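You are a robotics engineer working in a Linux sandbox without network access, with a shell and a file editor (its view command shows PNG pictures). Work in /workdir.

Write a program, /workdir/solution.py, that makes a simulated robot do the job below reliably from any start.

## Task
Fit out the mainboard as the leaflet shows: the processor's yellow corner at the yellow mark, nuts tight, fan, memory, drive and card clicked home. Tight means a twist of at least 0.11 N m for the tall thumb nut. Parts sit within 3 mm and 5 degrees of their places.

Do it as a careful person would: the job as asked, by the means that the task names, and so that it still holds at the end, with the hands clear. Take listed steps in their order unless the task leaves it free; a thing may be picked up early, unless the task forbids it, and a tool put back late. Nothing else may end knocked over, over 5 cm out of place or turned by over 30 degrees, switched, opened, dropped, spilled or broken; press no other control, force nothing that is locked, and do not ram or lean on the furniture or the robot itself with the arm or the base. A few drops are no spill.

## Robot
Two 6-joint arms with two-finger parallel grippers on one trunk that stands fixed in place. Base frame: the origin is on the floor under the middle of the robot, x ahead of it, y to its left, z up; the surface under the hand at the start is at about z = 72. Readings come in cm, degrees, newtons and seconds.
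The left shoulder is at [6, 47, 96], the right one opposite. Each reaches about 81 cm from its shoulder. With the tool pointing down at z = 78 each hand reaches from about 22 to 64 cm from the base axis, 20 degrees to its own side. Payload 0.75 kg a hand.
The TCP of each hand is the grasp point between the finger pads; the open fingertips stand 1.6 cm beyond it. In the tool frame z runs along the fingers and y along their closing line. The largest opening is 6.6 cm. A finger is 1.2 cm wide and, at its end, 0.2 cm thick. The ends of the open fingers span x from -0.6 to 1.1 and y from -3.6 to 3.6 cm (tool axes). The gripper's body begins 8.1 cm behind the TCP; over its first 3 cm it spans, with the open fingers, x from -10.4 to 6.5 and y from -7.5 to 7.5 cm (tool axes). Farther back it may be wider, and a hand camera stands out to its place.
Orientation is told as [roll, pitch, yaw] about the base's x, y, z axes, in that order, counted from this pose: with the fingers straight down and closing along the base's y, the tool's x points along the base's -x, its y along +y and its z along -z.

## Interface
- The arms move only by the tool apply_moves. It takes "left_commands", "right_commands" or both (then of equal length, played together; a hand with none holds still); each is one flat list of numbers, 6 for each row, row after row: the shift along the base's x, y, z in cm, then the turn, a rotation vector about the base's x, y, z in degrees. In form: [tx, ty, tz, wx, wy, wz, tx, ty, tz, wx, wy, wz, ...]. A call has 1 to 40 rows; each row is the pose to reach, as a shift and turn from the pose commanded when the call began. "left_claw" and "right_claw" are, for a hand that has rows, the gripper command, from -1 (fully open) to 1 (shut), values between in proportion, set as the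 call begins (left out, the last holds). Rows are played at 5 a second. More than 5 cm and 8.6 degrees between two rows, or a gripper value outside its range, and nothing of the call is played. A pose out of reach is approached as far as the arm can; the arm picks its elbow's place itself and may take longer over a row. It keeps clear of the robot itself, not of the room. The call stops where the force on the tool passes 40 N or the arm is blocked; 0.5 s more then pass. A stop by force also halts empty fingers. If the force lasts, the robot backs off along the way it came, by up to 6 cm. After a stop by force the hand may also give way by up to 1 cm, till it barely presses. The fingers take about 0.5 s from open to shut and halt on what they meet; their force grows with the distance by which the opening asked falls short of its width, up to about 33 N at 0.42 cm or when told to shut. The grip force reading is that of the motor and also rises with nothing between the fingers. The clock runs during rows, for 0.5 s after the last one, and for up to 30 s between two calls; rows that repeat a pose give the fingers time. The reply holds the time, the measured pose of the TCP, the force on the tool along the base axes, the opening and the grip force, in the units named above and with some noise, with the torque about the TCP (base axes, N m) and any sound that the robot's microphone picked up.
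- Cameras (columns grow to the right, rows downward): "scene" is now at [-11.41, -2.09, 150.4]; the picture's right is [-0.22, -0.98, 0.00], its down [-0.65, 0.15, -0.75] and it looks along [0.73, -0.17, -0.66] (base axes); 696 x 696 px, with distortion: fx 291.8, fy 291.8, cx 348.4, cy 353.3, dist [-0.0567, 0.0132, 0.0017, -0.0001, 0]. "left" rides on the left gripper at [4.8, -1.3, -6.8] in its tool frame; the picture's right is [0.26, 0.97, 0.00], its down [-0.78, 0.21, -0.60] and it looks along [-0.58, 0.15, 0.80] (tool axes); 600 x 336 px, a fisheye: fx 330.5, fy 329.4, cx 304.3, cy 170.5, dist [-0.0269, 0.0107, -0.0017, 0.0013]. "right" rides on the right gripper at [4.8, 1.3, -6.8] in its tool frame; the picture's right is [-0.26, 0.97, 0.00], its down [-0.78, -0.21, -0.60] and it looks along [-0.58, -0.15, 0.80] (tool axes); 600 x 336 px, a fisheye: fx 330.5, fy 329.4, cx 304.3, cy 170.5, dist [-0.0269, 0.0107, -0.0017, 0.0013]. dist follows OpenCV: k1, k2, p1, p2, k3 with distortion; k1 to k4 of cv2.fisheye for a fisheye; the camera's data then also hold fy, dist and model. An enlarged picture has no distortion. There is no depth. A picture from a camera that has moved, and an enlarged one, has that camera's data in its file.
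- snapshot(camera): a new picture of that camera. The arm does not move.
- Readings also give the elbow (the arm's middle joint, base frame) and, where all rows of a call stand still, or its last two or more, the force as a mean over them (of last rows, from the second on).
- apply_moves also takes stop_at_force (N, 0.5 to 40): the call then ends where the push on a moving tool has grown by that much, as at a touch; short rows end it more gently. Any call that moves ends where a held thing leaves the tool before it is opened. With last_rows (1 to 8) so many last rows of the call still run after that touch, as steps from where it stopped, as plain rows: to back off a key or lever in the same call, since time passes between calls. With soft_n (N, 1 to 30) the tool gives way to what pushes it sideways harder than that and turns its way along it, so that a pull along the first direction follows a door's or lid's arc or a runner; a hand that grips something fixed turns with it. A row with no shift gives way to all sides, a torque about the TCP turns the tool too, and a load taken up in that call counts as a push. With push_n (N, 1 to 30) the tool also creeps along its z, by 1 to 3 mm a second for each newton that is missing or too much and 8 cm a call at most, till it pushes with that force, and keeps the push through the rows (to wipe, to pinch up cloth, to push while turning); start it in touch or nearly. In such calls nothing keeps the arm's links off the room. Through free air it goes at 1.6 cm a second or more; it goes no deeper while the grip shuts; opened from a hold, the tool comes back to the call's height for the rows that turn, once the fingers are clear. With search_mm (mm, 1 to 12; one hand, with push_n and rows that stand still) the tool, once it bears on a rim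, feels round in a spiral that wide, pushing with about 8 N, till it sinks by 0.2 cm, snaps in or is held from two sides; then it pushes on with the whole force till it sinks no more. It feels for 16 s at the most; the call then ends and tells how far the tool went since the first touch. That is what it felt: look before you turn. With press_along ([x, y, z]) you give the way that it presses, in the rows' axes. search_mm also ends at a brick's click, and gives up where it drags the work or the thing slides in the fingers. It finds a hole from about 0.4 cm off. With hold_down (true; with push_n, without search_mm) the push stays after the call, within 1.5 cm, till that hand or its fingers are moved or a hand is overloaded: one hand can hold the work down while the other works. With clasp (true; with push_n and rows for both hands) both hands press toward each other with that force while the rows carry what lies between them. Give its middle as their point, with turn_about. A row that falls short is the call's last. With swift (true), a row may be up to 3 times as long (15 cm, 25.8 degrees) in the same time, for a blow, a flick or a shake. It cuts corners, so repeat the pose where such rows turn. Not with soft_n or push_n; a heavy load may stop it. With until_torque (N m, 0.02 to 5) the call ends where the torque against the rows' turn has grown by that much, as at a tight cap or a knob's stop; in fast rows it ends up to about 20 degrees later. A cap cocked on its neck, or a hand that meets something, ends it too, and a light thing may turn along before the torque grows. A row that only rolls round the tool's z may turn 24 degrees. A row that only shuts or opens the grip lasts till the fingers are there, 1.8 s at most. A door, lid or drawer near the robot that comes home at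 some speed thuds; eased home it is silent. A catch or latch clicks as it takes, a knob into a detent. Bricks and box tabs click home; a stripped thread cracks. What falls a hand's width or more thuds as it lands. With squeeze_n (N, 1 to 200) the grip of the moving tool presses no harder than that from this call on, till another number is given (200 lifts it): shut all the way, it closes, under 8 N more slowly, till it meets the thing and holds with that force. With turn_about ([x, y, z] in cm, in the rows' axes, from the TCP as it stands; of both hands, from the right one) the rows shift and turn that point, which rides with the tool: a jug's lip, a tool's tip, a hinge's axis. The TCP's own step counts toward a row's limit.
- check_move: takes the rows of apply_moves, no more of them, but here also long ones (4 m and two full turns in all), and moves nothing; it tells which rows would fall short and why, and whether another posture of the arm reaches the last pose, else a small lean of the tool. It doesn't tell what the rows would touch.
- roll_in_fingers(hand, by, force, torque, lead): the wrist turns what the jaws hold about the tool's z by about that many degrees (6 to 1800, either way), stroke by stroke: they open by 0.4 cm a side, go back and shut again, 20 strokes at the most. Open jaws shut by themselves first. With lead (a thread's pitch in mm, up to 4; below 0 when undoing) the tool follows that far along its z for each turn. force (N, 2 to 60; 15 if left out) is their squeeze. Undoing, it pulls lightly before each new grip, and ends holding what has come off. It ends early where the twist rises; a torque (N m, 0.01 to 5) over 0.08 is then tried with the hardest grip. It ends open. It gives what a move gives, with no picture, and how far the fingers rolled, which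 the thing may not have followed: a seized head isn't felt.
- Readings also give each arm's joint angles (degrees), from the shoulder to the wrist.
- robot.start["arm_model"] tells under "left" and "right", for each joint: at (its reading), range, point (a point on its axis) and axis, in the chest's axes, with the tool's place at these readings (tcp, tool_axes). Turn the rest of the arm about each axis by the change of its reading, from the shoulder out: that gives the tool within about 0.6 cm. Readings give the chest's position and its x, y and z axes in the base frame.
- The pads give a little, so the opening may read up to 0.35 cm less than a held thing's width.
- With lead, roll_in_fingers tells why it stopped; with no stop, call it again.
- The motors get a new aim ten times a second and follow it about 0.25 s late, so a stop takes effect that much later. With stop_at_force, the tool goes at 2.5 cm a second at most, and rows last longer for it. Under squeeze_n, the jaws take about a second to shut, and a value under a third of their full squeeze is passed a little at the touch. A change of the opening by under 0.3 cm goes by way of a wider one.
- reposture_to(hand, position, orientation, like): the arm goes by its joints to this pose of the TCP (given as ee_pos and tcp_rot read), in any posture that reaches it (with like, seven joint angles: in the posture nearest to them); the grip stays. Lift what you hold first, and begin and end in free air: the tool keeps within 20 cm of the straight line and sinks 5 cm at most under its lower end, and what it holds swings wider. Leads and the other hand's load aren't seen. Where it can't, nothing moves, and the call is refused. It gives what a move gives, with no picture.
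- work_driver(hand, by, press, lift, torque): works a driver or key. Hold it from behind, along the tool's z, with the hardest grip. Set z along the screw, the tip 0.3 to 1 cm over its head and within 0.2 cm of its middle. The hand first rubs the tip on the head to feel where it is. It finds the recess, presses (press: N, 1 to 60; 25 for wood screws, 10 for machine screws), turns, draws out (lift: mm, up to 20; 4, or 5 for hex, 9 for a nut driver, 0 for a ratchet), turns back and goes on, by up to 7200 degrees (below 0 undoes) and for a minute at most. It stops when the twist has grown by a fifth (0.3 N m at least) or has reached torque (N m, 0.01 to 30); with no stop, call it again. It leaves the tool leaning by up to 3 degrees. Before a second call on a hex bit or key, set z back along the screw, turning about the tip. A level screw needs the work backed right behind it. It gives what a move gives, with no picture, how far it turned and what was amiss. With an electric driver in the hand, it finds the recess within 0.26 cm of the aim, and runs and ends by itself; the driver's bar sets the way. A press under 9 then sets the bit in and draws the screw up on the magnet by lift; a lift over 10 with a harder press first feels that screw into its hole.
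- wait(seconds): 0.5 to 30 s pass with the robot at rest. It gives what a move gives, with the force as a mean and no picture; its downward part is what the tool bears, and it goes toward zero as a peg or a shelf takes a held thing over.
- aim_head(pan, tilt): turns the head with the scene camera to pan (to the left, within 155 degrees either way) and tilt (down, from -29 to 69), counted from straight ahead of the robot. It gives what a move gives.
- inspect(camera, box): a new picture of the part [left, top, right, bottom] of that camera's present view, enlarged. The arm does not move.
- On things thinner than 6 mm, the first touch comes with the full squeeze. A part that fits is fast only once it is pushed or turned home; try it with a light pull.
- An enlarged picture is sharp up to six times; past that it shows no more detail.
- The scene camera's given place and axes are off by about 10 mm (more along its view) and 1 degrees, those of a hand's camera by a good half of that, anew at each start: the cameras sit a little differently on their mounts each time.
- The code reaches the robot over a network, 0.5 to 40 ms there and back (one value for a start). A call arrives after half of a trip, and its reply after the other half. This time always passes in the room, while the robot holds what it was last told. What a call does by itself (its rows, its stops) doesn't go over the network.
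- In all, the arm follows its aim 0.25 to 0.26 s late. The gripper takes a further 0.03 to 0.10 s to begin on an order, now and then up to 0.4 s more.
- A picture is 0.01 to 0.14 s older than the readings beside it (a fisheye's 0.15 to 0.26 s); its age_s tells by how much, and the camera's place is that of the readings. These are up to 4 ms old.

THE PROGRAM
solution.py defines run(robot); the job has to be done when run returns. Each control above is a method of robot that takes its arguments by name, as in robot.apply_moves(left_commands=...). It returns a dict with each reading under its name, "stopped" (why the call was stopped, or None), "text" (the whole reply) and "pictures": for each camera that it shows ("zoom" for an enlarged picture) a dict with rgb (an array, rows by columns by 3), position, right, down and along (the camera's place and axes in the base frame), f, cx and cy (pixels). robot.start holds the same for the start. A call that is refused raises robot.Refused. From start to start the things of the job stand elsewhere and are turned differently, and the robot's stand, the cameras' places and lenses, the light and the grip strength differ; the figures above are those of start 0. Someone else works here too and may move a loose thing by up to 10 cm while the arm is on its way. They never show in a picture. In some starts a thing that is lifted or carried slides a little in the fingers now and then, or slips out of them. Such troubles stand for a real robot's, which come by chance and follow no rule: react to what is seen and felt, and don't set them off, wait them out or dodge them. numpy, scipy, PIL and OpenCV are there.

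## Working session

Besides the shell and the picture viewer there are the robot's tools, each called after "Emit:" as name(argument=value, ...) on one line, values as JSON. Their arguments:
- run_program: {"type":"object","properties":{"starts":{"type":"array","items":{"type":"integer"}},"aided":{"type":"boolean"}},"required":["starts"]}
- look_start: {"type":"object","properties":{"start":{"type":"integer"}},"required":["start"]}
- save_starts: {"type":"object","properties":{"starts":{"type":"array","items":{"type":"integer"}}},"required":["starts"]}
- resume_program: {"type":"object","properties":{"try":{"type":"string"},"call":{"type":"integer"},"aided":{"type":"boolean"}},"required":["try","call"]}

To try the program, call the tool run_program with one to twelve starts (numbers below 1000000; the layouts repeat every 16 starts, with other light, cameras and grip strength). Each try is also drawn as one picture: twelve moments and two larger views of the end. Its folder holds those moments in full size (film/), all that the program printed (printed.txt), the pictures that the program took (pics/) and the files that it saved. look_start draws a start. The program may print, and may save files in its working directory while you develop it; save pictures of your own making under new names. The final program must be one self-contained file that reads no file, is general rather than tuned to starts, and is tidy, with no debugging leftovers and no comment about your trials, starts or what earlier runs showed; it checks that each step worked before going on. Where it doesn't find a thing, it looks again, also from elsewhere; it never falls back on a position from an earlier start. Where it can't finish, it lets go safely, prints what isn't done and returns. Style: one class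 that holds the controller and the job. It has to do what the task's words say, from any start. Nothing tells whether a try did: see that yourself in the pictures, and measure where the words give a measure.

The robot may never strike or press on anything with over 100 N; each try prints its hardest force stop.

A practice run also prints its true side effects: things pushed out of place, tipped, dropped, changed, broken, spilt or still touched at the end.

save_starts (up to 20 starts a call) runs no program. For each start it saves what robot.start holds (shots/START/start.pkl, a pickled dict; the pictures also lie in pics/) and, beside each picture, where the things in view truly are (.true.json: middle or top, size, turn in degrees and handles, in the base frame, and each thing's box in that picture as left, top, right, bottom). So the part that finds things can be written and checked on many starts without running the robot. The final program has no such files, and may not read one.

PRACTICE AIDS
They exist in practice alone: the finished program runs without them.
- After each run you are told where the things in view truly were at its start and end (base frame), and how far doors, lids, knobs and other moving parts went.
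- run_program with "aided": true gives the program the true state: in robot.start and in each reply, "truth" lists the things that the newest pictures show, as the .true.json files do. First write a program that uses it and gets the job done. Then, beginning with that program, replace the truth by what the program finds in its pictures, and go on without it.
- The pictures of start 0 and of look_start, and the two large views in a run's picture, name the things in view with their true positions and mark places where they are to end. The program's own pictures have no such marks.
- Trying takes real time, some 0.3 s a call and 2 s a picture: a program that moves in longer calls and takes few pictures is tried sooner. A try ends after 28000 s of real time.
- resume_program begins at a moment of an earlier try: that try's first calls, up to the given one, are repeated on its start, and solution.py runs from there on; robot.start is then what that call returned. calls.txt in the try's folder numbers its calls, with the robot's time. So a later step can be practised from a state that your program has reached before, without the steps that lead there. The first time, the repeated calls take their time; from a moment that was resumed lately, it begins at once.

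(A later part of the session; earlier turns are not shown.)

```bash
cd /workdir; grep -v "    follow" runs/043_start47/log.txt | grep -v "learn" | cut -c1-260 | sed -n 1,400p | grep -n "PLAN\|MISHAP\|stance\|stroke\|screw\|SLID" | cut -c1-250 | head -150
```

```text
26:[20 55s] PLAN processor left 4.4 pitch 25 0 skew 0.0 True False
43:[40 90s] PLAN heatsink left 3.7 pitch 25 0 skew 0.0 True False
60:[64 136s] PLAN nut left 2.1 pitch -20 0 skew 0.0 True False
76:[84 172s] checkpoint screw
77:[84 172s] stance 161 left [135  18 180] 5.4 [45. 57. 50. -0. 55.  1.]
78:[84 172s] stance 60 left [135  18 180] 6.6 [45. 57. 50. -0. 55.  1.]
79:[84 172s] stance 40 left [135  18 180] 7.4 [45. 57. 50. -0. 55.  1.]
80:[84 172s] stance 28 left [135  18 180] 8.7 [45. 57. 50. -0. 55.  1.]
81:[92 189s] stroke -300 twist 0.046 astray [ 0.18 -0.21  0.27] [ 0.02  0.14 -0.01] [-0.05 -0.01  0.  ] tilt 8 1.5 9.4 
82:[95 197s] stroke -300 twist -0.036 astray [ 0.17 -0.01  0.  ] [-0.11  0.09 -0.06] [-0.01  0.05  0.  ] tilt 8 1.59 8.1 
83:[98 205s] stroke -300 twist -0.05 astray [ 0.05 -0.04 -0.09] [ 0.   -0.17  0.23] [-0.02  0.06  0.  ] tilt 8 1.7 6.9 
84:[101 214s] stroke -300 twist -0.05 astray [ 0.12 -0.08 -0.04] [-0.05 -0.09  0.19] [-0.01 -0.03  0.  ] tilt 9 1.71 4.5 
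85:[104 222s] stroke -300 twist 0.015 astray [ 0.12 -0.15 -0.15] [-0.01 -0.03  0.33] [-0.   -0.06  0.  ] tilt 9 1.62 8.0 
86:[108 233s] stroke -300 twist 0.034 astray [ 0.29  0.08 -0.19] [-0.06 -0.02  0.01] [ 0.02 -0.05  0.  ] tilt 9 1.68 6.9 
87:[111 241s] stroke -300 twist 0.044 astray [0.25 0.07 0.09] [-0.02 -0.03 -0.01] [-0.01 -0.05  0.  ] tilt 9 1.69 10.4 
88:[114 250s] stroke -300 twist 0.044 astray [ 0.04 -0.01  0.08] [-0.02 -0.06  0.15] [-0.   -0.05  0.  ] tilt 9 1.65 8.4 
89:[117 258s] stroke -300 twist 0.038 astray [ 0.11  0.02 -0.24] [-0.07  0.03  0.22] [-0.02 -0.06  0.  ] tilt 9 1.61 8.3 
90:[119 262s] screw 0 [0]
91:[119 262s] stance 20 left [120  18 180] 10.9 [ 44.  57.  49.   6.  56. -19.]
92:[125 275s] stroke -38 twist -0.065 astray [ 0.   -0.   -0.01] [-0.04 -0.02  0.01] [-0.04 -0.04  0.  ] tilt 0 1.44 32.7 
93:[128 280s] stroke -38 twist -0.064 astray [-0.04 -0.14 -0.  ] [-0.03  0.08 -0.02] [-0.06 -0.05  0.  ] tilt 0 1.47 32.9 
94:[131 285s] stroke -38 twist -0.096 astray [-0.01 -0.14  0.08] [-0.03  0.06 -0.1 ] [-0.05 -0.04  0.  ] tilt 0 1.49 32.7 
95:[137 295s] stroke -38 twist -0.043 astray [-0.26  0.09 -0.44] [ 0.02 -0.04 -0.02] [-0.05 -0.04  0.  ] tilt 0 1.47 33.1 
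96:[140 300s] stroke -38 twist -0.012 astray [ 0.04 -0.02  0.07] [-0.02  0.06 -0.07] [-0.05 -0.05  0.  ] tilt 0 1.48 33.7 
97:[142 304s] screw 620 [ 0.   -0.05]
98:[142 304s] stance 161 left [135  18 180] 5.3 [45. 56. 51.  0. 54.  0.]
99:[142 304s] stance 60 left [135  18 180] 6.6 [45. 56. 51.  0. 54.  0.]
100:[142 304s] stance 40 left [135  18 180] 7.3 [45. 56. 51.  0. 54.  0.]
101:[142 304s] stance 28 left [135  18 180] 8.7 [45. 56. 51.  0. 54.  0.]
102:[144 307s] SLID [-0.    0.01  0.   -0.    0.   -0.11] [-0.02 -0.06  0.    0.    0.   -0.14]
103:[148 315s] stroke -217 twist 0.009 astray [ 0.12 -0.05 -0.1 ] [ 0.07 -0.    0.28] [-0.02  0.01  0.  ] tilt 17 1.73 12.0 
104:[151 323s] stroke -217 twist -0.021 astray [ 0.15 -0.05 -0.29] [0.76 0.6  0.51] [-0.03  0.    0.  ] tilt 17 0.9 7.5 
105:[151 323s] MISHAP the fingers slid off the nut
108:[156 332s] SLID [ 0.04 -0.07  0.    0.   -0.   -0.46] [ 0.02 -0.13  0.    0.    0.   -0.59]
110:[156 332s] screw 207 [ 0.   -0.05]
111:[156 332s] stance 161 left [135  15 180] 5.2 [45. 59. 45. -0. 60.  1.]
112:[156 332s] stance 60 left [135  18 180] 6.5 [45. 56. 51. -0. 54.  1.]
113:[156 332s] stance 40 left [135  18 180] 7.3 [45. 56. 51. -0. 54.  1.]
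114:[156 332s] stance 28 left [135  18 180] 8.6 [45. 56. 51. -0. 54.  1.]
115:[164 348s] stroke -214 twist 0.101 astray [-0.19  0.09 -0.2 ] [-0.31 -0.17  0.38] [ 0. -0.  0.] tilt 14 1.67 9.1 
116:[166 351s] screw 0 [ 0.   -0.05]
117:[166 351s] stance 20 left [120  18 180] 10.7 [ 44.  57.  50.   6.  55. -18.]
118:[168 356s] SLID [ 0.05 -0.1   0.    0.   -0.    0.02] [ 0.09 -0.24  0.    0.    0.   -0.62]
119:[176 371s] stroke -38 twist 0.043 astray [-0.07  0.01 -0.12] [ 0.05 -0.01  0.09] [-0.04 -0.04  0.  ] tilt 0 1.46 32.3 
120:[179 376s] stroke -38 twist 0.052 astray [ 0.07 -0.09 -0.02] [0.02 0.05 0.04] [-0.05 -0.06  0.  ] tilt 0 1.45 33.1 
121:[182 382s] stroke -38 twist 0.025 astray [-0.09 -0.01 -0.16] [0.05 0.01 0.14] [-0.04 -0.06  0.  ] tilt 0 1.47 32.9 
122:[185 386s] stroke -38 twist 0.021 astray [-0.05 -0.02 -0.1 ] [ 0.05 -0.01  0.12] [-0.03 -0.05  0.  ] tilt 0 1.47 32.4 
123:[188 391s] stroke -38 twist 0.053 astray [-0.09  0.05 -0.13] [ 0.05 -0.02  0.08] [-0.03 -0.06  0.  ] tilt 0 1.47 33.2 
124:[190 395s] screw 620 [ 0.   -0.05  0.04]
125:[190 395s] stance 161 left [135  15 180] 5.1 [45. 58. 46. -0. 60.  1.]
126:[190 395s] stance 60 left [135  15 180] 6.4 [45. 58. 46. -0. 60.  1.]
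127:[190 395s] stance 40 left [135  18 180] 7.2 [45. 56. 52. -0. 53.  1.]
128:[190 395s] stance 28 left [135  18 180] 8.5 [45. 56. 52. -0. 53.  1.]
131:[199 411s] MISHAP the hand was stopped
133:[204 417s] SLID [-0.44  0.13 -0.    0.   -0.    1.82] [-0.4  -0.03  0.    0.    0.    1.11]
135:[204 417s] screw 620 [ 0.   -0.05  0.04]
136:[204 417s] stance 161 left [135  18 180] 5.9 [45. 58. 47.  0. 56. -2.]
137:[204 417s] stance 60 left [135  18 180] 7.1 [45. 58. 47.  0. 56. -2.]
138:[204 417s] stance 40 left [135  18 180] 7.9 [45. 58. 47.  0. 56. -2.]
139:[204 417s] stance 28 left [135  21 180] 9.1 [45. 56. 53.  1. 50. -2.]
140:[211 431s] stroke -217 twist 0.016 astray [ 0.01 -0.01 -0.12] [0.84 0.41 0.52] [-0.02  0.01  0.  ] tilt 16 0.95 6.4 
141:[211 431s] MISHAP the fingers slid off the nut
145:[216 441s] screw 413 [ 0.   -0.05  0.04]
146:[216 441s] stance 161 left [135  18 180] 5.9 [45. 58. 47.  0. 56. -2.]
147:[216 441s] stance 60 left [135  18 180] 7.1 [45. 58. 47.  0. 56. -2.]
148:[216 441s] stance 40 left [135  18 180] 7.9 [45. 58. 47.  0. 56. -2.]
149:[216 441s] stance 28 left [135  21 180] 9.1 [45. 56. 53.  1. 50. -2.]
150:[231 471s] stroke -217 twist 0.211 astray [ 0.04 -0.25  0.68] [-1.16 -0.88  0.38] [-0.01  0.    0.  ] tilt 16 0.28 6.0 
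151:[231 471s] MISHAP the fingers slid off the nut
154:[236 481s] SLID [-0.18  0.06 -0.    0.   -0.    0.59] [-0.63  0.03 -0.    0.    0.    1.89]
156:[236 481s] screw 207 [ 0.   -0.05  0.04]
157:[236 481s] stance 161 left [135  18 180] 6.2 [45. 59. 45.  1. 57. -3.]
158:[236 481s] stance 60 left [135  18 180] 7.4 [45. 59. 45.  1. 57. -3.]
159:[236 481s] stance 40 left [135  21 180] 8.1 [45. 56. 51.  1. 51. -3.]
160:[236 481s] stance 28 left [135  21 180] 9.3 [45. 56. 51.  1. 51. -3.]
164:[245 497s] MISHAP the hand was stopped
167:[250 506s] screw 207 [ 0.   -0.05  0.04]
168:[250 506s] stance 161 left [135  18 180] 6.2 [45. 59. 45.  1. 57. -2.]
169:[250 506s] stance 60 left [135  18 180] 7.4 [45. 59. 45.  1. 57. -2.]
170:[250 506s] stance 40 left [135  21 180] 8.1 [45. 56. 51.  1. 51. -3.]
171:[250 506s] stance 28 left [135  21 180] 9.3 [45. 56. 51.  1. 51. -3.]
172:[260 526s] stroke -217 twist 0.039 astray [ 0.05  0.07 -0.4 ] [-0.13 -0.06  0.4 ] [-0.01  0.01  0.  ] tilt 16 1.68 10.1 
173:[262 529s] screw 0 [ 0.   -0.05  0.04]
175:[262 529s] PLAN nut left 5.2 pitch -35 0 skew 0.0 True False
181:[278 564s] SLID [ 0.01  0.07  0.    0.   -0.    0.17] [-0.63  0.05  0.    0.    0.    2.15]
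187:[286 576s] SLID [-0.02 -0.01 -0.   -0.    0.   -0.2 ] [-0.63  0.03 -0.    0.    0.    2.03]
191:[286 576s] MISHAP the nut doesn't go home
199:[297 592s] SLID [-0.05 -0.    0.   -0.    0.    0.17] [-0.68  0.02  0.    0.    0.    2.21]
205:[301 597s] checkpoint screw
206:[301 597s] stance 161 right [225  12 180] 5.1 [42. 56. 51.  2. 60. -1.]
207:[301 597s] stance 60 right [225  12 180] 6.5 [42. 56. 51.  2. 60. -1.]
208:[301 597s] stance 40 right [225  12 180] 7.6 [42. 56. 51.  2. 60. -1.]
209:[301 597s] stance 28 right [225  12 180] 9.0 [42. 56. 51.  2. 60. -1.]
210:[308 620s] stroke 292 twist -0.036 astray [-0.06  0.03  0.08] [-0.06  0.05 -0.14] [ 0.02 -0.09  0.  ] tilt 7 1.6 9.6 
211:[311 627s] stroke 292 twist -0.041 astray [-0.09 -0.02  0.11] [-0.03 -0.11 -0.24] [-0.02 -0.03  0.  ] tilt 7 1.62 9.4 
212:[314 635s] stroke 292 twist -0.082 astray [-0.03 -0.17  0.2 ] [-0.01 -0.02 -0.22] [-0.02 -0.03  0.  ] tilt 6 1.62 8.3 
213:[317 644s] stroke 292 twist -0.044 astray [-0.01 -0.21  0.05] [-0.01  0.09 -0.1 ] [-0.01 -0.05  0.  ] tilt 6 1.61 8.7 
214:[320 652s] stroke 292 twist -0.027 astray [ 0.01 -0.2  -0.02] [-0.01 -0.04 -0.06] [-0.02 -0.04  0.  ] tilt 6 1.61 9.0 
215:[323 660s] stroke 292 twist -0.038 astray [-0.03 -0.21 -0.06] [-0.02  0.01  0.08] [-0.01 -0.03  0.  ] tilt 6 1.58 9.0 
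216:[326 668s] stroke 292 twist -0.023 astray [-0.02 -0.12 -0.14] [-0.01  0.02  0.07] [-0.01 -0.05  0.  ] tilt 6 1.58 9.8 
217:[329 676s] stroke 292 twist 0.013 astray [ 0.06 -0.15 -0.  ] [-0.01  0.03  0.01] [-0.01 -0.04  0.  ] tilt 6 1.6 8.0 
220:[333 684s] MISHAP the hand was stopped
222:[338 690s] SLID [-0.22 -0.1  -0.    0.   -0.   -0.98] [-0.91 -0.02  0.    0.    0.    1.14]
224:[338 690s] screw 286 [0]
225:[338 690s] stance 161 right [225  12 180] 3.9 [41. 57. 49.  3. 61. -3.]
226:[338 690s] stance 60 right [225  12 180] 5.3 [41. 57. 49.  3. 61. -3.]
227:[338 690s] stance 40 right [225  12 180] 6.3 [41. 57. 49.  3. 61. -3.]
228:[338 690s] stance 28 right [225  15 180] 7.7 [41. 54. 55.  3. 55. -3.]
231:[348 709s] MISHAP the hand was stopped
233:[353 716s] SLID [-0.19 -0.07 -0.    0.   -0.   -1.12] [-1.13 -0.09  0.    0.    0.    0.07]
235:[353 716s] screw 286 [0]
236:[353 716s] stance 161 right [225  12 180] 4.3 [41. 58. 46.  4. 62. -4.]
237:[353 716s] stance 60 right [225  15 180] 5.6 [41. 55. 52.  4. 56. -4.]
238:[353 716s] stance 40 right [225  15 180] 6.5 [41. 55. 52.  4. 56. -4.]
239:[353 716s] stance 28 right [225  15 180] 7.9 [41. 55. 52.  4. 56. -4.]
240:[359 730s] stroke 292 twist 0.104 astray [-0.01 -0.07 -0.31] [0.02 0.68 0.71] [ 0.   -0.01  0.  ] tilt 7 1.19 9.8 
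241:[359 730s] MISHAP the fingers slid off the nut
243:[364 739s] SLID [ 0.04  0.07  0.   -0.    0.    0.29] [-1.1  -0.04  0.    0.    0.    0.37]
245:[364 739s] screw 0 [0]
246:[364 739s] stance 20 right [240  15 180] 10.0 [ 40.  56.  52.   9.  57. -22.]
247:[366 743s] SLID [ 0.01  0.01 -0.    0.    0.    0.11] [-1.09 -0.03  0.    0.    0.    0.49]
248:[372 754s] stroke 38 twist 0.06 astray [-0.08  0.03 -0.08] [-0.01 -0.    0.04] [ 0.02 -0.01  0.  ] tilt 0 1.48 32.7 
249:[375 759s] stroke 38 twist 0.159 astray [-0.16  0.01 -0.08] [-0.03 -0.    0.05] [ 0.03 -0.01  0.  ] tilt 0 1.47 32.5 
250:[378 764s] stroke 38 twist 0.045 astray [-0.2   0.02 -0.13] [ 0.   -0.05  0.09] [0.01 0.   0.  ] tilt 0 1.48 33.4 
251:[381 768s] stroke 38 twist 0.006 astray [-0.21 -0.05 -0.19] [0.   0.03 0.12] [ 0.03 -0.01  0.  ] tilt 0 1.48 33.1 
252:[384 773s] stroke 38 twist 0.093 astray [-0.13  0.02 -0.09] [-0.01 -0.    0.1 ] [ 0.02 -0.01  0.  ] tilt 0 1.47 33.1 
253:[387 778s] stroke 38 twist 0.049 astray [-0.17  0.05 -0.09] [-0.   -0.04  0.04] [ 0.04 -0.01  0.  ] tilt 0 1.48 33.3 
254:[390 783s] stroke 38 twist 0.082 astray [-0.18 -0.01 -0.29] [0.02 0.04 0.22] [ 0.05 -0.02  0.  ] tilt 0 1.51 33.1 
255:[393 788s] stroke 38 twist 0.097 astray [-0.12 -0.12 -0.24] [ 0.  -0.   0.1] [ 0.04 -0.01  0.  ] tilt 0 1.46 32.7 
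256:[396 793s] stroke 38 twist 0.091 astray [-0.17 -0.04 -0.23] [0.03 0.   0.15] [ 0.04 -0.01  0.  ] tilt 0 1.48 33.6 
257:[399 798s] stroke 38 twist 0.096 astray [-0.06  0.06  0.04] [-0.07 -0.08  0.02] [ 0.05 -0.02  0.  ] tilt 0 1.47 33.7 
258:[402 803s] stroke 38 twist 0.113 astray [-0.1   0.02  0.04] [-0.05 -0.08 -0.03] [ 0.03 -0.01  0.  ] tilt 0 1.44 32.7 
259:[404 806s] screw 0 [0.  0.1]
260:[404 806s] stance 20 right [240  15 180] 10.0 [ 40.  56.  52.   9.  57. -22.]
261:[406 809s] SLID [-0.06  0.04  0.    0.    0.    0.1 ] [-1.15  0.    0.    0.    0.    0.59]
262:[410 816s] stroke 38 twist 0.118 astray [-0.14 -0.01 -0.07] [-0.12 -0.08  0.07] [-0.  0.  0.] tilt 0 1.51 33.3 
263:[413 821s] stroke 38 twist 0.086 astray [-0.14 -0.03 -0.07] [-0.08 -0.05  0.06] [-0.    0.01  0.  ] tilt 0 1.48 33.0 
264:[416 826s] stroke 38 twist 0.127 astray [-0.08  0.04 -0.01] [-0.08 -0.09 -0.01] [-0.    0.01  0.  ] tilt 0 1.49 32.9 
265:[419 831s] stroke 38 twist 0.121 astray [-0.1   0.02  0.05] [-0.1  -0.1  -0.03] [0. 0. 0.] tilt 0 1.49 32.9 
266:[422 836s] stroke 38 twist 0.137 astray [-0.06  0.11  0.07] [-0.12 -0.06 -0.01] [ 0.02 -0.    0.  ] tilt 0 1.49 32.9 
267:[425 841s] stroke 38 twist 0.136 astray [-0.07 -0.03 -0.05] [-0.08 -0.07  0.05] [-0.    0.01  0.  ] tilt 0 1.5 33.3 
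268:[427 844s] screw 0 [0.   0.1  0.13]
270:[427 844s] PLAN nut left 1.2 pitch -10 0 skew 0.0 True False
276:[438 874s] SLID [-0.03 -0.17  0.    0.   -0.    0.01] [-1.18 -0.17  0.    0.    0.    0.6 ]
287:[448 887s] checkpoint screw
288:[448 887s] stance 161 left [135   9 180] 2.9 [49. 55. 52. -1. 64.  4.]
289:[448 887s] stance 60 left [135   9 180] 4.4 [49. 55. 52. -1. 64.  4.]
290:[448 887s] stance 40 left [135   9 180] 5.5 [49. 55. 52. -1. 64.  4.]
291:[448 887s] stance 28 left [135   9 180] 7.1 [49. 55. 52. -1. 64.  4.]
292:[459 909s] stroke -289 twist -0.005 astray [ 0.11 -0.13  0.35] [ 0.17 -0.09  0.15] [-0.09 -0.01  0.  ] tilt 4 1.57 9.1 
```

```bash
cd /workdir; grep -v "    follow" runs/043_start47/log.txt | grep -v "learn\|stance [642][08] " | cut -c1-330 | sed -n '120,140p;150,160p;205,225p;270,400p'
```

```text
[204 417s] sight nut True [(0.74, 0.36), (0.74, 0.37)] 396 [-0.   -0.   -0.19  0.27  0.61 -0.04]
[204 417s] screw 620 [ 0.   -0.05  0.04]
[204 417s] stance 161 left [135  18 180] 5.9 [45. 58. 47.  0. 56. -2.]
[211 431s] stroke -217 twist 0.016 astray [ 0.01 -0.01 -0.12] [0.84 0.41 0.52] [-0.02  0.01  0.  ] tilt 16 0.95 6.4 
[211 431s] MISHAP the fingers slid off the nut
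[212 432s] reposture_to ['stopped (left hand): the held thing left the tool; the commanded pose is now the measured one']
[212 432s] took over [-0.09 -0.05 -0.2  -0.3   0.12  0.3 ]
[216 441s] sight nut True [(0.73, 0.34), (0.73, 0.34)] 396 [ 0.01 -0.   -0.16  0.36  0.5  -0.35]
[216 441s] screw 413 [ 0.   -0.05  0.04]
[216 441s] stance 161 left [135  18 180] 5.9 [45. 58. 47.  0. 56. -2.]
[231 471s] stroke -217 twist 0.211 astray [ 0.04 -0.25  0.68] [-1.16 -0.88  0.38] [-0.01  0.    0.  ] tilt 16 0.28 6.0 
[231 471s] MISHAP the fingers slid off the nut
[232 472s] reposture_to ['stopped (left hand): the held thing left the tool; the commanded pose is now the measured one']
[232 472s] took over [ 0.11  0.04 -0.1   0.1  -0.37 -0.2 ]
[236 481s] SLID [-0.18  0.06 -0.    0.   -0.    0.59] [-0.63  0.03 -0.    0.    0.    1.89]
[236 481s] sight nut True [(0.74, 0.36), (0.74, 0.36)] 394 [ 0.   -0.01 -0.11  0.22  0.46  0.41]
[236 481s] screw 207 [ 0.   -0.05  0.04]
[236 481s] stance 161 left [135  18 180] 6.2 [45. 59. 45.  1. 57. -3.]
[244 496s] apply_moves ['stopped in row 10 (left hand): the held thing left the tool; the commanded pose is now the measured one']
[245 497s] reposture_to ['stopped (left hand): the held thing left the tool; the commanded pose is now the measured one']
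[245 497s] took over [-0.03 -0.02 -0.    0.09  0.1  -0.1 ]
[264 537s] sight nut False [(0.71, 0.13), (0.72, 0.13)] 200 [-0.    0.03 -0.22  0.93 -0.36  0.6 ]
[266 540s] sight nut False [(0.75, 0.4), (0.75, 0.41)] 383 [-0.02  0.09  0.12  0.07  0.15 -0.17]
[273 554s] at grasp [ 0.14 -0.04  0.02 -0.11 -0.48  0.03]
[274 555s] gap 1.5 33.6
[276 557s] sight nut False [(0.67, 0.12), (0.68, 0.11)] 337 [-0.04 -0.03  0.01  0.14  0.86 -0.6 ]
[278 564s] SLID [ 0.01  0.07  0.    0.   -0.    0.17] [-0.63  0.05  0.    0.    0.    2.15]
[278 564s] sight nut True [(0.76, 0.26), (0.75, 0.25)] 335 [-0.04  0.03  0.01 -0.12 -0.15 -0.22]
[280 567s] sight nut True [(0.73, 0.25), (0.73, 0.25)] 341 [ 0.01  0.   -0.    0.12 -0.01 -0.31]
[283 573s] settled [0.07 0.01 0.02 0.05 0.01 0.07]
[283 573s] checkpoint lined
[284 575s] down 1 [-0.14  0.26 -0.59  0.85  0.33 -0.29] [-16.3, 18.9, 5.7]
[359 730s] stroke 292 twist 0.104 astray [-0.01 -0.07 -0.31] [0.02 0.68 0.71] [ 0.   -0.01  0.  ] tilt 7 1.19 9.8 
[359 730s] MISHAP the fingers slid off the nut
[360 731s] took over [ 0.1  -0.03 -0.09  0.   -0.08  0.1 ]
[364 739s] SLID [ 0.04  0.07  0.   -0.    0.    0.29] [-1.1  -0.04  0.    0.    0.    0.37]
[364 739s] sight nut True [(0.76, 0.26), (0.76, 0.26)] 421 [-0.02  0.01 -0.03 -0.49  0.01 -0.05]
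[364 739s] screw 0 [0]
[366 743s] SLID [ 0.01  0.01 -0.    0.    0.    0.11] [-1.09 -0.03  0.    0.    0.    0.49]
[372 754s] stroke 38 twist 0.06 astray [-0.08  0.03 -0.08] [-0.01 -0.    0.04] [ 0.02 -0.01  0.  ] tilt 0 1.48 32.7 
[375 759s] stroke 38 twist 0.159 astray [-0.16  0.01 -0.08] [-0.03 -0.    0.05] [ 0.03 -0.01  0.  ] tilt 0 1.47 32.5 
[378 764s] stroke 38 twist 0.045 astray [-0.2   0.02 -0.13] [ 0.   -0.05  0.09] [0.01 0.   0.  ] tilt 0 1.48 33.4 
[381 768s] stroke 38 twist 0.006 astray [-0.21 -0.05 -0.19] [0.   0.03 0.12] [ 0.03 -0.01  0.  ] tilt 0 1.48 33.1 
[384 773s] stroke 38 twist 0.093 astray [-0.13  0.02 -0.09] [-0.01 -0.    0.1 ] [ 0.02 -0.01  0.  ] tilt 0 1.47 33.1 
[387 778s] stroke 38 twist 0.049 astray [-0.17  0.05 -0.09] [-0.   -0.04  0.04] [ 0.04 -0.01  0.  ] tilt 0 1.48 33.3 
[390 783s] stroke 38 twist 0.082 astray [-0.18 -0.01 -0.29] [0.02 0.04 0.22] [ 0.05 -0.02  0.  ] tilt 0 1.51 33.1 
[393 788s] stroke 38 twist 0.097 astray [-0.12 -0.12 -0.24] [ 0.  -0.   0.1] [ 0.04 -0.01  0.  ] tilt 0 1.46 32.7 
[396 793s] stroke 38 twist 0.091 astray [-0.17 -0.04 -0.23] [0.03 0.   0.15] [ 0.04 -0.01  0.  ] tilt 0 1.48 33.6 
[399 798s] stroke 38 twist 0.096 astray [-0.06  0.06  0.04] [-0.07 -0.08  0.02] [ 0.05 -0.02  0.  ] tilt 0 1.47 33.7 
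[402 803s] stroke 38 twist 0.113 astray [-0.1   0.02  0.04] [-0.05 -0.08 -0.03] [ 0.03 -0.01  0.  ] tilt 0 1.44 32.7 
[404 806s] screw 0 [0.  0.1]
[406 809s] SLID [-0.06  0.04  0.    0.    0.    0.1 ] [-1.15  0.    0.    0.    0.    0.59]
[410 816s] stroke 38 twist 0.118 astray [-0.14 -0.01 -0.07] [-0.12 -0.08  0.07] [-0.  0.  0.] tilt 0 1.51 33.3 
[491 986s] stance 161 left [135   6 180] 2.4 [49. 54. 53. -0. 66.  5.]
[493 990s] SLID [-0.08  0.02 -0.    0.   -0.   -0.14] [-0.56 -0.87 -0.    0.    0.   -1.15]
[500 1006s] stroke -287 twist 0.027 astray [ 0.21 -0.19  0.32] [ 0.83 -0.    0.42] [-0.03 -0.    0.  ] tilt 3 0.75 9.3 
[500 1006s] MISHAP the fingers slid off the nut
[501 1006s] took over [-0.01 -0.02  0.03 -0.   -0.17  0.  ]
[505 1016s] SLID [ 0.21 -0.26 -0.    0.   -0.   -0.54] [-0.36 -1.13 -0.    0.    0.   -1.69]
[505 1016s] sight nut True [(0.72, 0.32), (0.71, 0.32)] 401 [ 0.06 -0.03 -0.11  0.94  0.39  0.52]
[505 1016s] screw 286 [0]
[505 1016s] stance 161 left [135   6 180] 2.3 [49. 53. 55. -0. 65.  6.]
[507 1019s] SLID [-0.01 -0.02  0.    0.   -0.   -0.14] [-0.37 -1.15 -0.    0.    0.   -1.83]
[511 1028s] stroke -287 twist 0.159 astray [ 0.21 -0.01 -0.02] [1.09 0.45 0.16] [-0.01 -0.    0.  ] tilt 3 1.2 4.0 
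[511 1028s] MISHAP the fingers slid off the nut
[512 1029s] reposture_to ['stopped (left hand): the held thing left the tool; the commanded pose is now the measured one']
[512 1029s] took over [ 0.21  0.03 -0.3   0.2  -0.21 -0.4 ]
[516 1038s] sight nut False [(0.69, 0.13), (0.39, 0.07)] 378 [-0.45  0.43  0.    0.39 -0.04 -1.33]
[516 1038s] MISHAP the nut is off its stud
[517 1040s] took over [-0.01  0.02 -0.13 -0.    0.26  0.  ]
[518 1041s] took over [-0.01 -0.34 -0.04 -0.01  0.22  0.  ]
[522 1046s] check nut 0.51
[522 1046s] check nut 0.22
[522 1046s] check fan 0.29
[522 1046s] check stick 0.28
[522 1046s] check stick 0.32
[522 1046s] check drive 0.4
[522 1046s] check card 0.26
[522 1046s] PLAN nut left 1.3 pitch -10 0 skew 0.0 True False
[524 1057s] SLID [ 0.15 -0.12  0.    0.    0.   -0.44] [-0.22 -1.26 -0.    0.    0.   -2.27]
[524 1057s] sight nut True [(0.83, 0.2), (0.83, 0.19)] 249 [ 0.58 -0.39 -0.18  0.83  0.81 -0.21]
[524 1057s] sits [ 0.06 -0.02 -0.45  0.5   0.64 -1.6 ]
[524 1057s] checkpoint screw
[524 1057s] stance 161 left [135   6 180] 2.1 [49. 52. 58. -1. 64.  8.]
[526 1060s] SLID [-0.   -0.04  0.    0.   -0.   -0.23] [-0.23 -1.3  -0.    0.   -0.   -2.5 ]
[532 1073s] stroke -287 twist -0.017 astray [-0.07  0.16 -0.24] [ 0.1  -0.07  0.25] [-0.02 -0.    0.  ] tilt 4 1.59 9.5 
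[535 1080s] stroke -287 twist -0.003 astray [-0.05  0.07 -0.27] [1.24 0.32 0.42] [-0.01 -0.03  0.  ] tilt 4 0.23 4.3 
[535 1080s] MISHAP the fingers slid off the nut
[536 1081s] reposture_to ['stopped (left hand): the held thing left the tool; the commanded pose is now the measured one']
[536 1081s] took over [ 0.03 -0.01 -0.07 -0.02  0.03 -0.6 ]
[540 1091s] SLID [ 0.15 -0.07  0.    0.   -0.   -0.57] [-0.09 -1.36 -0.    0.   -0.   -3.06]
[540 1091s] sight nut True [(0.78, 0.35), (0.78, 0.34)] 392 [ 0.05 -0.01 -0.37  0.06  0.01  1.2 ]
[540 1091s] screw 1999 [0]
[540 1091s] stance 161 left [135   6 180] 2.1 [49. 52. 57. -1. 64.  8.]
[542 1094s] SLID [ 0.04 -0.14 -0.   -0.   -0.   -0.22] [-0.06 -1.51 -0.    0.   -0.   -3.29]
[553 1116s] apply_moves ['stopped in row 11 (left hand): the held thing left the tool; the commanded pose is now the measured one']
[554 1117s] took over [-0.08 -0.02 -0.5   0.31  0.66  0.6 ]
[554 1117s] MISHAP the hand was stopped
[555 1118s] took over [-0.17 -0.   -0.19  0.81  0.11 -0.2 ]
[559 1124s] SLID [-0.08  0.14 -0.   -0.    0.    0.28] [-0.13 -1.36 -0.    0.   -0.   -3.  ]
[559 1124s] sight nut True [(0.75, 0.28), (0.75, 0.28)] 354 [ 0.05 -0.01 -0.4   0.01  0.24  0.72]
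[559 1124s] screw 1999 [0]
[559 1124s] stance 161 left [135   6 180] 2.2 [49. 53. 56. -1. 65.  8.]
[565 1137s] stroke -287 twist 0.042 astray [0.26 0.02 0.03] [-0.01 -0.08  0.07] [-0.05 -0.01  0.  ] tilt 4 1.55 9.4 
[568 1145s] stroke -287 twist 0.037 astray [ 0.16  0.04 -0.12] [-0.16 -0.01  0.2 ] [-0.05 -0.05  0.  ] tilt 4 1.55 8.7 
[575 1160s] stroke -287 twist 0.005 astray [ 0.36  0.06 -0.17] [ 0.07 -0.03  0.32] [-0.05 -0.05  0.  ] tilt 4 1.56 9.5 
[578 1167s] stroke -287 twist 0.043 astray [ 0.22 -0.11 -0.25] [-0.14 -0.    0.32] [-0.05 -0.05  0.  ] tilt 5 1.56 8.2 
[582 1177s] stroke -287 twist 0.001 astray [ 0.29 -0.   -0.41] [ 0.04 -0.04  0.23] [-0.04 -0.04  0.  ] tilt 5 1.58 9.4 
[586 1186s] stroke -287 twist 0.047 astray [ 0.06  0.12 -0.39] [-0.02 -0.03 -0.01] [-0.03 -0.04  0.  ] tilt 5 1.57 10.0 
[589 1195s] stroke -287 twist 0.036 astray [ 0.09  0.01 -0.05] [0.79 0.14 0.27] [-0.04 -0.04  0.  ] tilt 5 0.46 8.7 
[589 1195s] MISHAP the fingers slid off the nut
[590 1196s] reposture_to ['stopped (left hand): the held thing left the tool; the commanded pose is now the measured one']
[590 1196s] took over [-0.15  0.03 -0.21  0.19 -0.12 -0.2 ]
[594 1206s] SLID [ 0.31 -0.17  0.   -0.    0.   -0.91] [ 0.12 -1.57 -0.    0.    0.   -3.91]
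[594 1206s] sight nut True [(0.73, 0.22), (0.73, 0.22)] 350 [ 0.06 -0.01 -0.1  -0.14 -0.04  1.75]
[594 1206s] screw 0 [0]
[606 1227s] stroke -37 twist 0.069 astray [ 0.13 -0.32  0.33] [-0.05  0.01 -0.01] [-0.01 -0.02  0.  ] tilt 0 1.44 33.2 
[609 1231s] stroke -37 twist 0.139 astray [ 0.17 -0.25  0.15] [-0.16  0.28 -0.14] [-0.03 -0.03  0.  ] tilt 0 1.46 33.5 
[612 1236s] stroke -37 twist 0.17 astray [ 0.15 -0.22  0.1 ] [-0.13  0.24 -0.13] [-0.02 -0.01  0.  ] tilt 0 1.46 32.2 
[615 1241s] stroke -37 twist 0.132 astray [ 0.08 -0.24  0.09] [-0.1   0.16 -0.11] [-0.01 -0.01  0.  ] tilt -1 1.46 32.9 
[621 1252s] stroke -37 twist 0.071 astray [ 0.19 -0.22  0.21] [-0.01 -0.01  0.07] [-0.01  0.    0.  ] tilt -1 1.45 33.0 
[623 1255s] screw 0 [0.   0.13]
[623 1255s] checkpoint nut
[623 1255s] PLAN nut left inf pitch -115 0 skew 0.0 True False
[623 1255s] MISHAP no hand can get at the nut
[624 1258s] took over [ 0.01 -0.06 -1.22 -0.1   1.41  0.  ]
[625 1259s] took over [ 0.17 -0.71  0.02 -0.14  0.03  0.1 ]
[629 1264s] check nut 0.23
[629 1264s] check fan 0.31
[629 1264s] check stick 0.33
[629 1264s] check stick 0.33
[629 1264s] check drive 0.42
[629 1264s] check card 0.27
[629 1264s] PLAN nut left inf pitch -115 0 skew 0.0 True False
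[629 1264s] MISHAP no hand can get at the nut
[630 1269s] took over [-0.1  -0.11 -1.3  -0.1   1.51  0.  ]
[631 1270s] took over [-0.11 -0.49 -0.01  0.09  0.18  0.  ]
[635 1271s] check nut 0.21
[635 1271s] check fan 0.29
[635 1271s] check stick 0.32
[635 1271s] check stick 0.32
[635 1271s] check drive 0.41
[635 1271s] check card 0.26
[635 1271s] PLAN nut left inf pitch -115 0 skew 0.0 True False
[635 1271s] MISHAP no hand can get at the nut
[636 1277s] took over [ 0.01 -0.04 -1.3   0.01  1.44  0.  ]
[637 1278s] took over [-0.04 -0.29 -0.02  0.06  0.14  0.  ]
[641 1278s] check nut 0.21
[641 1278s] check fan 0.29
[641 1278s] check stick 0.31
[641 1278s] check stick 0.32
[641 1278s] check drive 0.4
[641 1278s] check card 0.26
[641 1278s] PLAN nut left inf pitch -115 0 skew 0.0 True False
[641 1278s] MISHAP no hand can get at the nut
[642 1284s] took over [-0.   -0.04 -1.31 -0.    1.53  0.  ]
[643 1284s] took over [-0.04 -0.33 -0.01  0.06  0.12  0.  ]
[647 1285s] check nut 0.21
[647 1285s] check fan 0.29
[647 1285s] check stick 0.31
[647 1285s] check stick 0.3
[647 1285s] check drive 0.41
[647 1285s] check card 0.26
[647 1285s] PLAN nut left inf pitch -115 0 skew 0.0 True False
[647 1285s] MISHAP no hand can get at the nut
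[647 1285s] Traceback (most recent call last):
  File "fitter", line 922, in install
  File "fitter", line 910, in advance
RuntimeError: no hand can get at the nut

During handling of the above exception, another exception occurred:

Traceback (most recent call last):
  File "fitter", line 966, in run
  File "fitter", line 949, in fit_out
  File "fitter", line 929, in install
AssertionError

[651 1293s] wall 07:02:30
```

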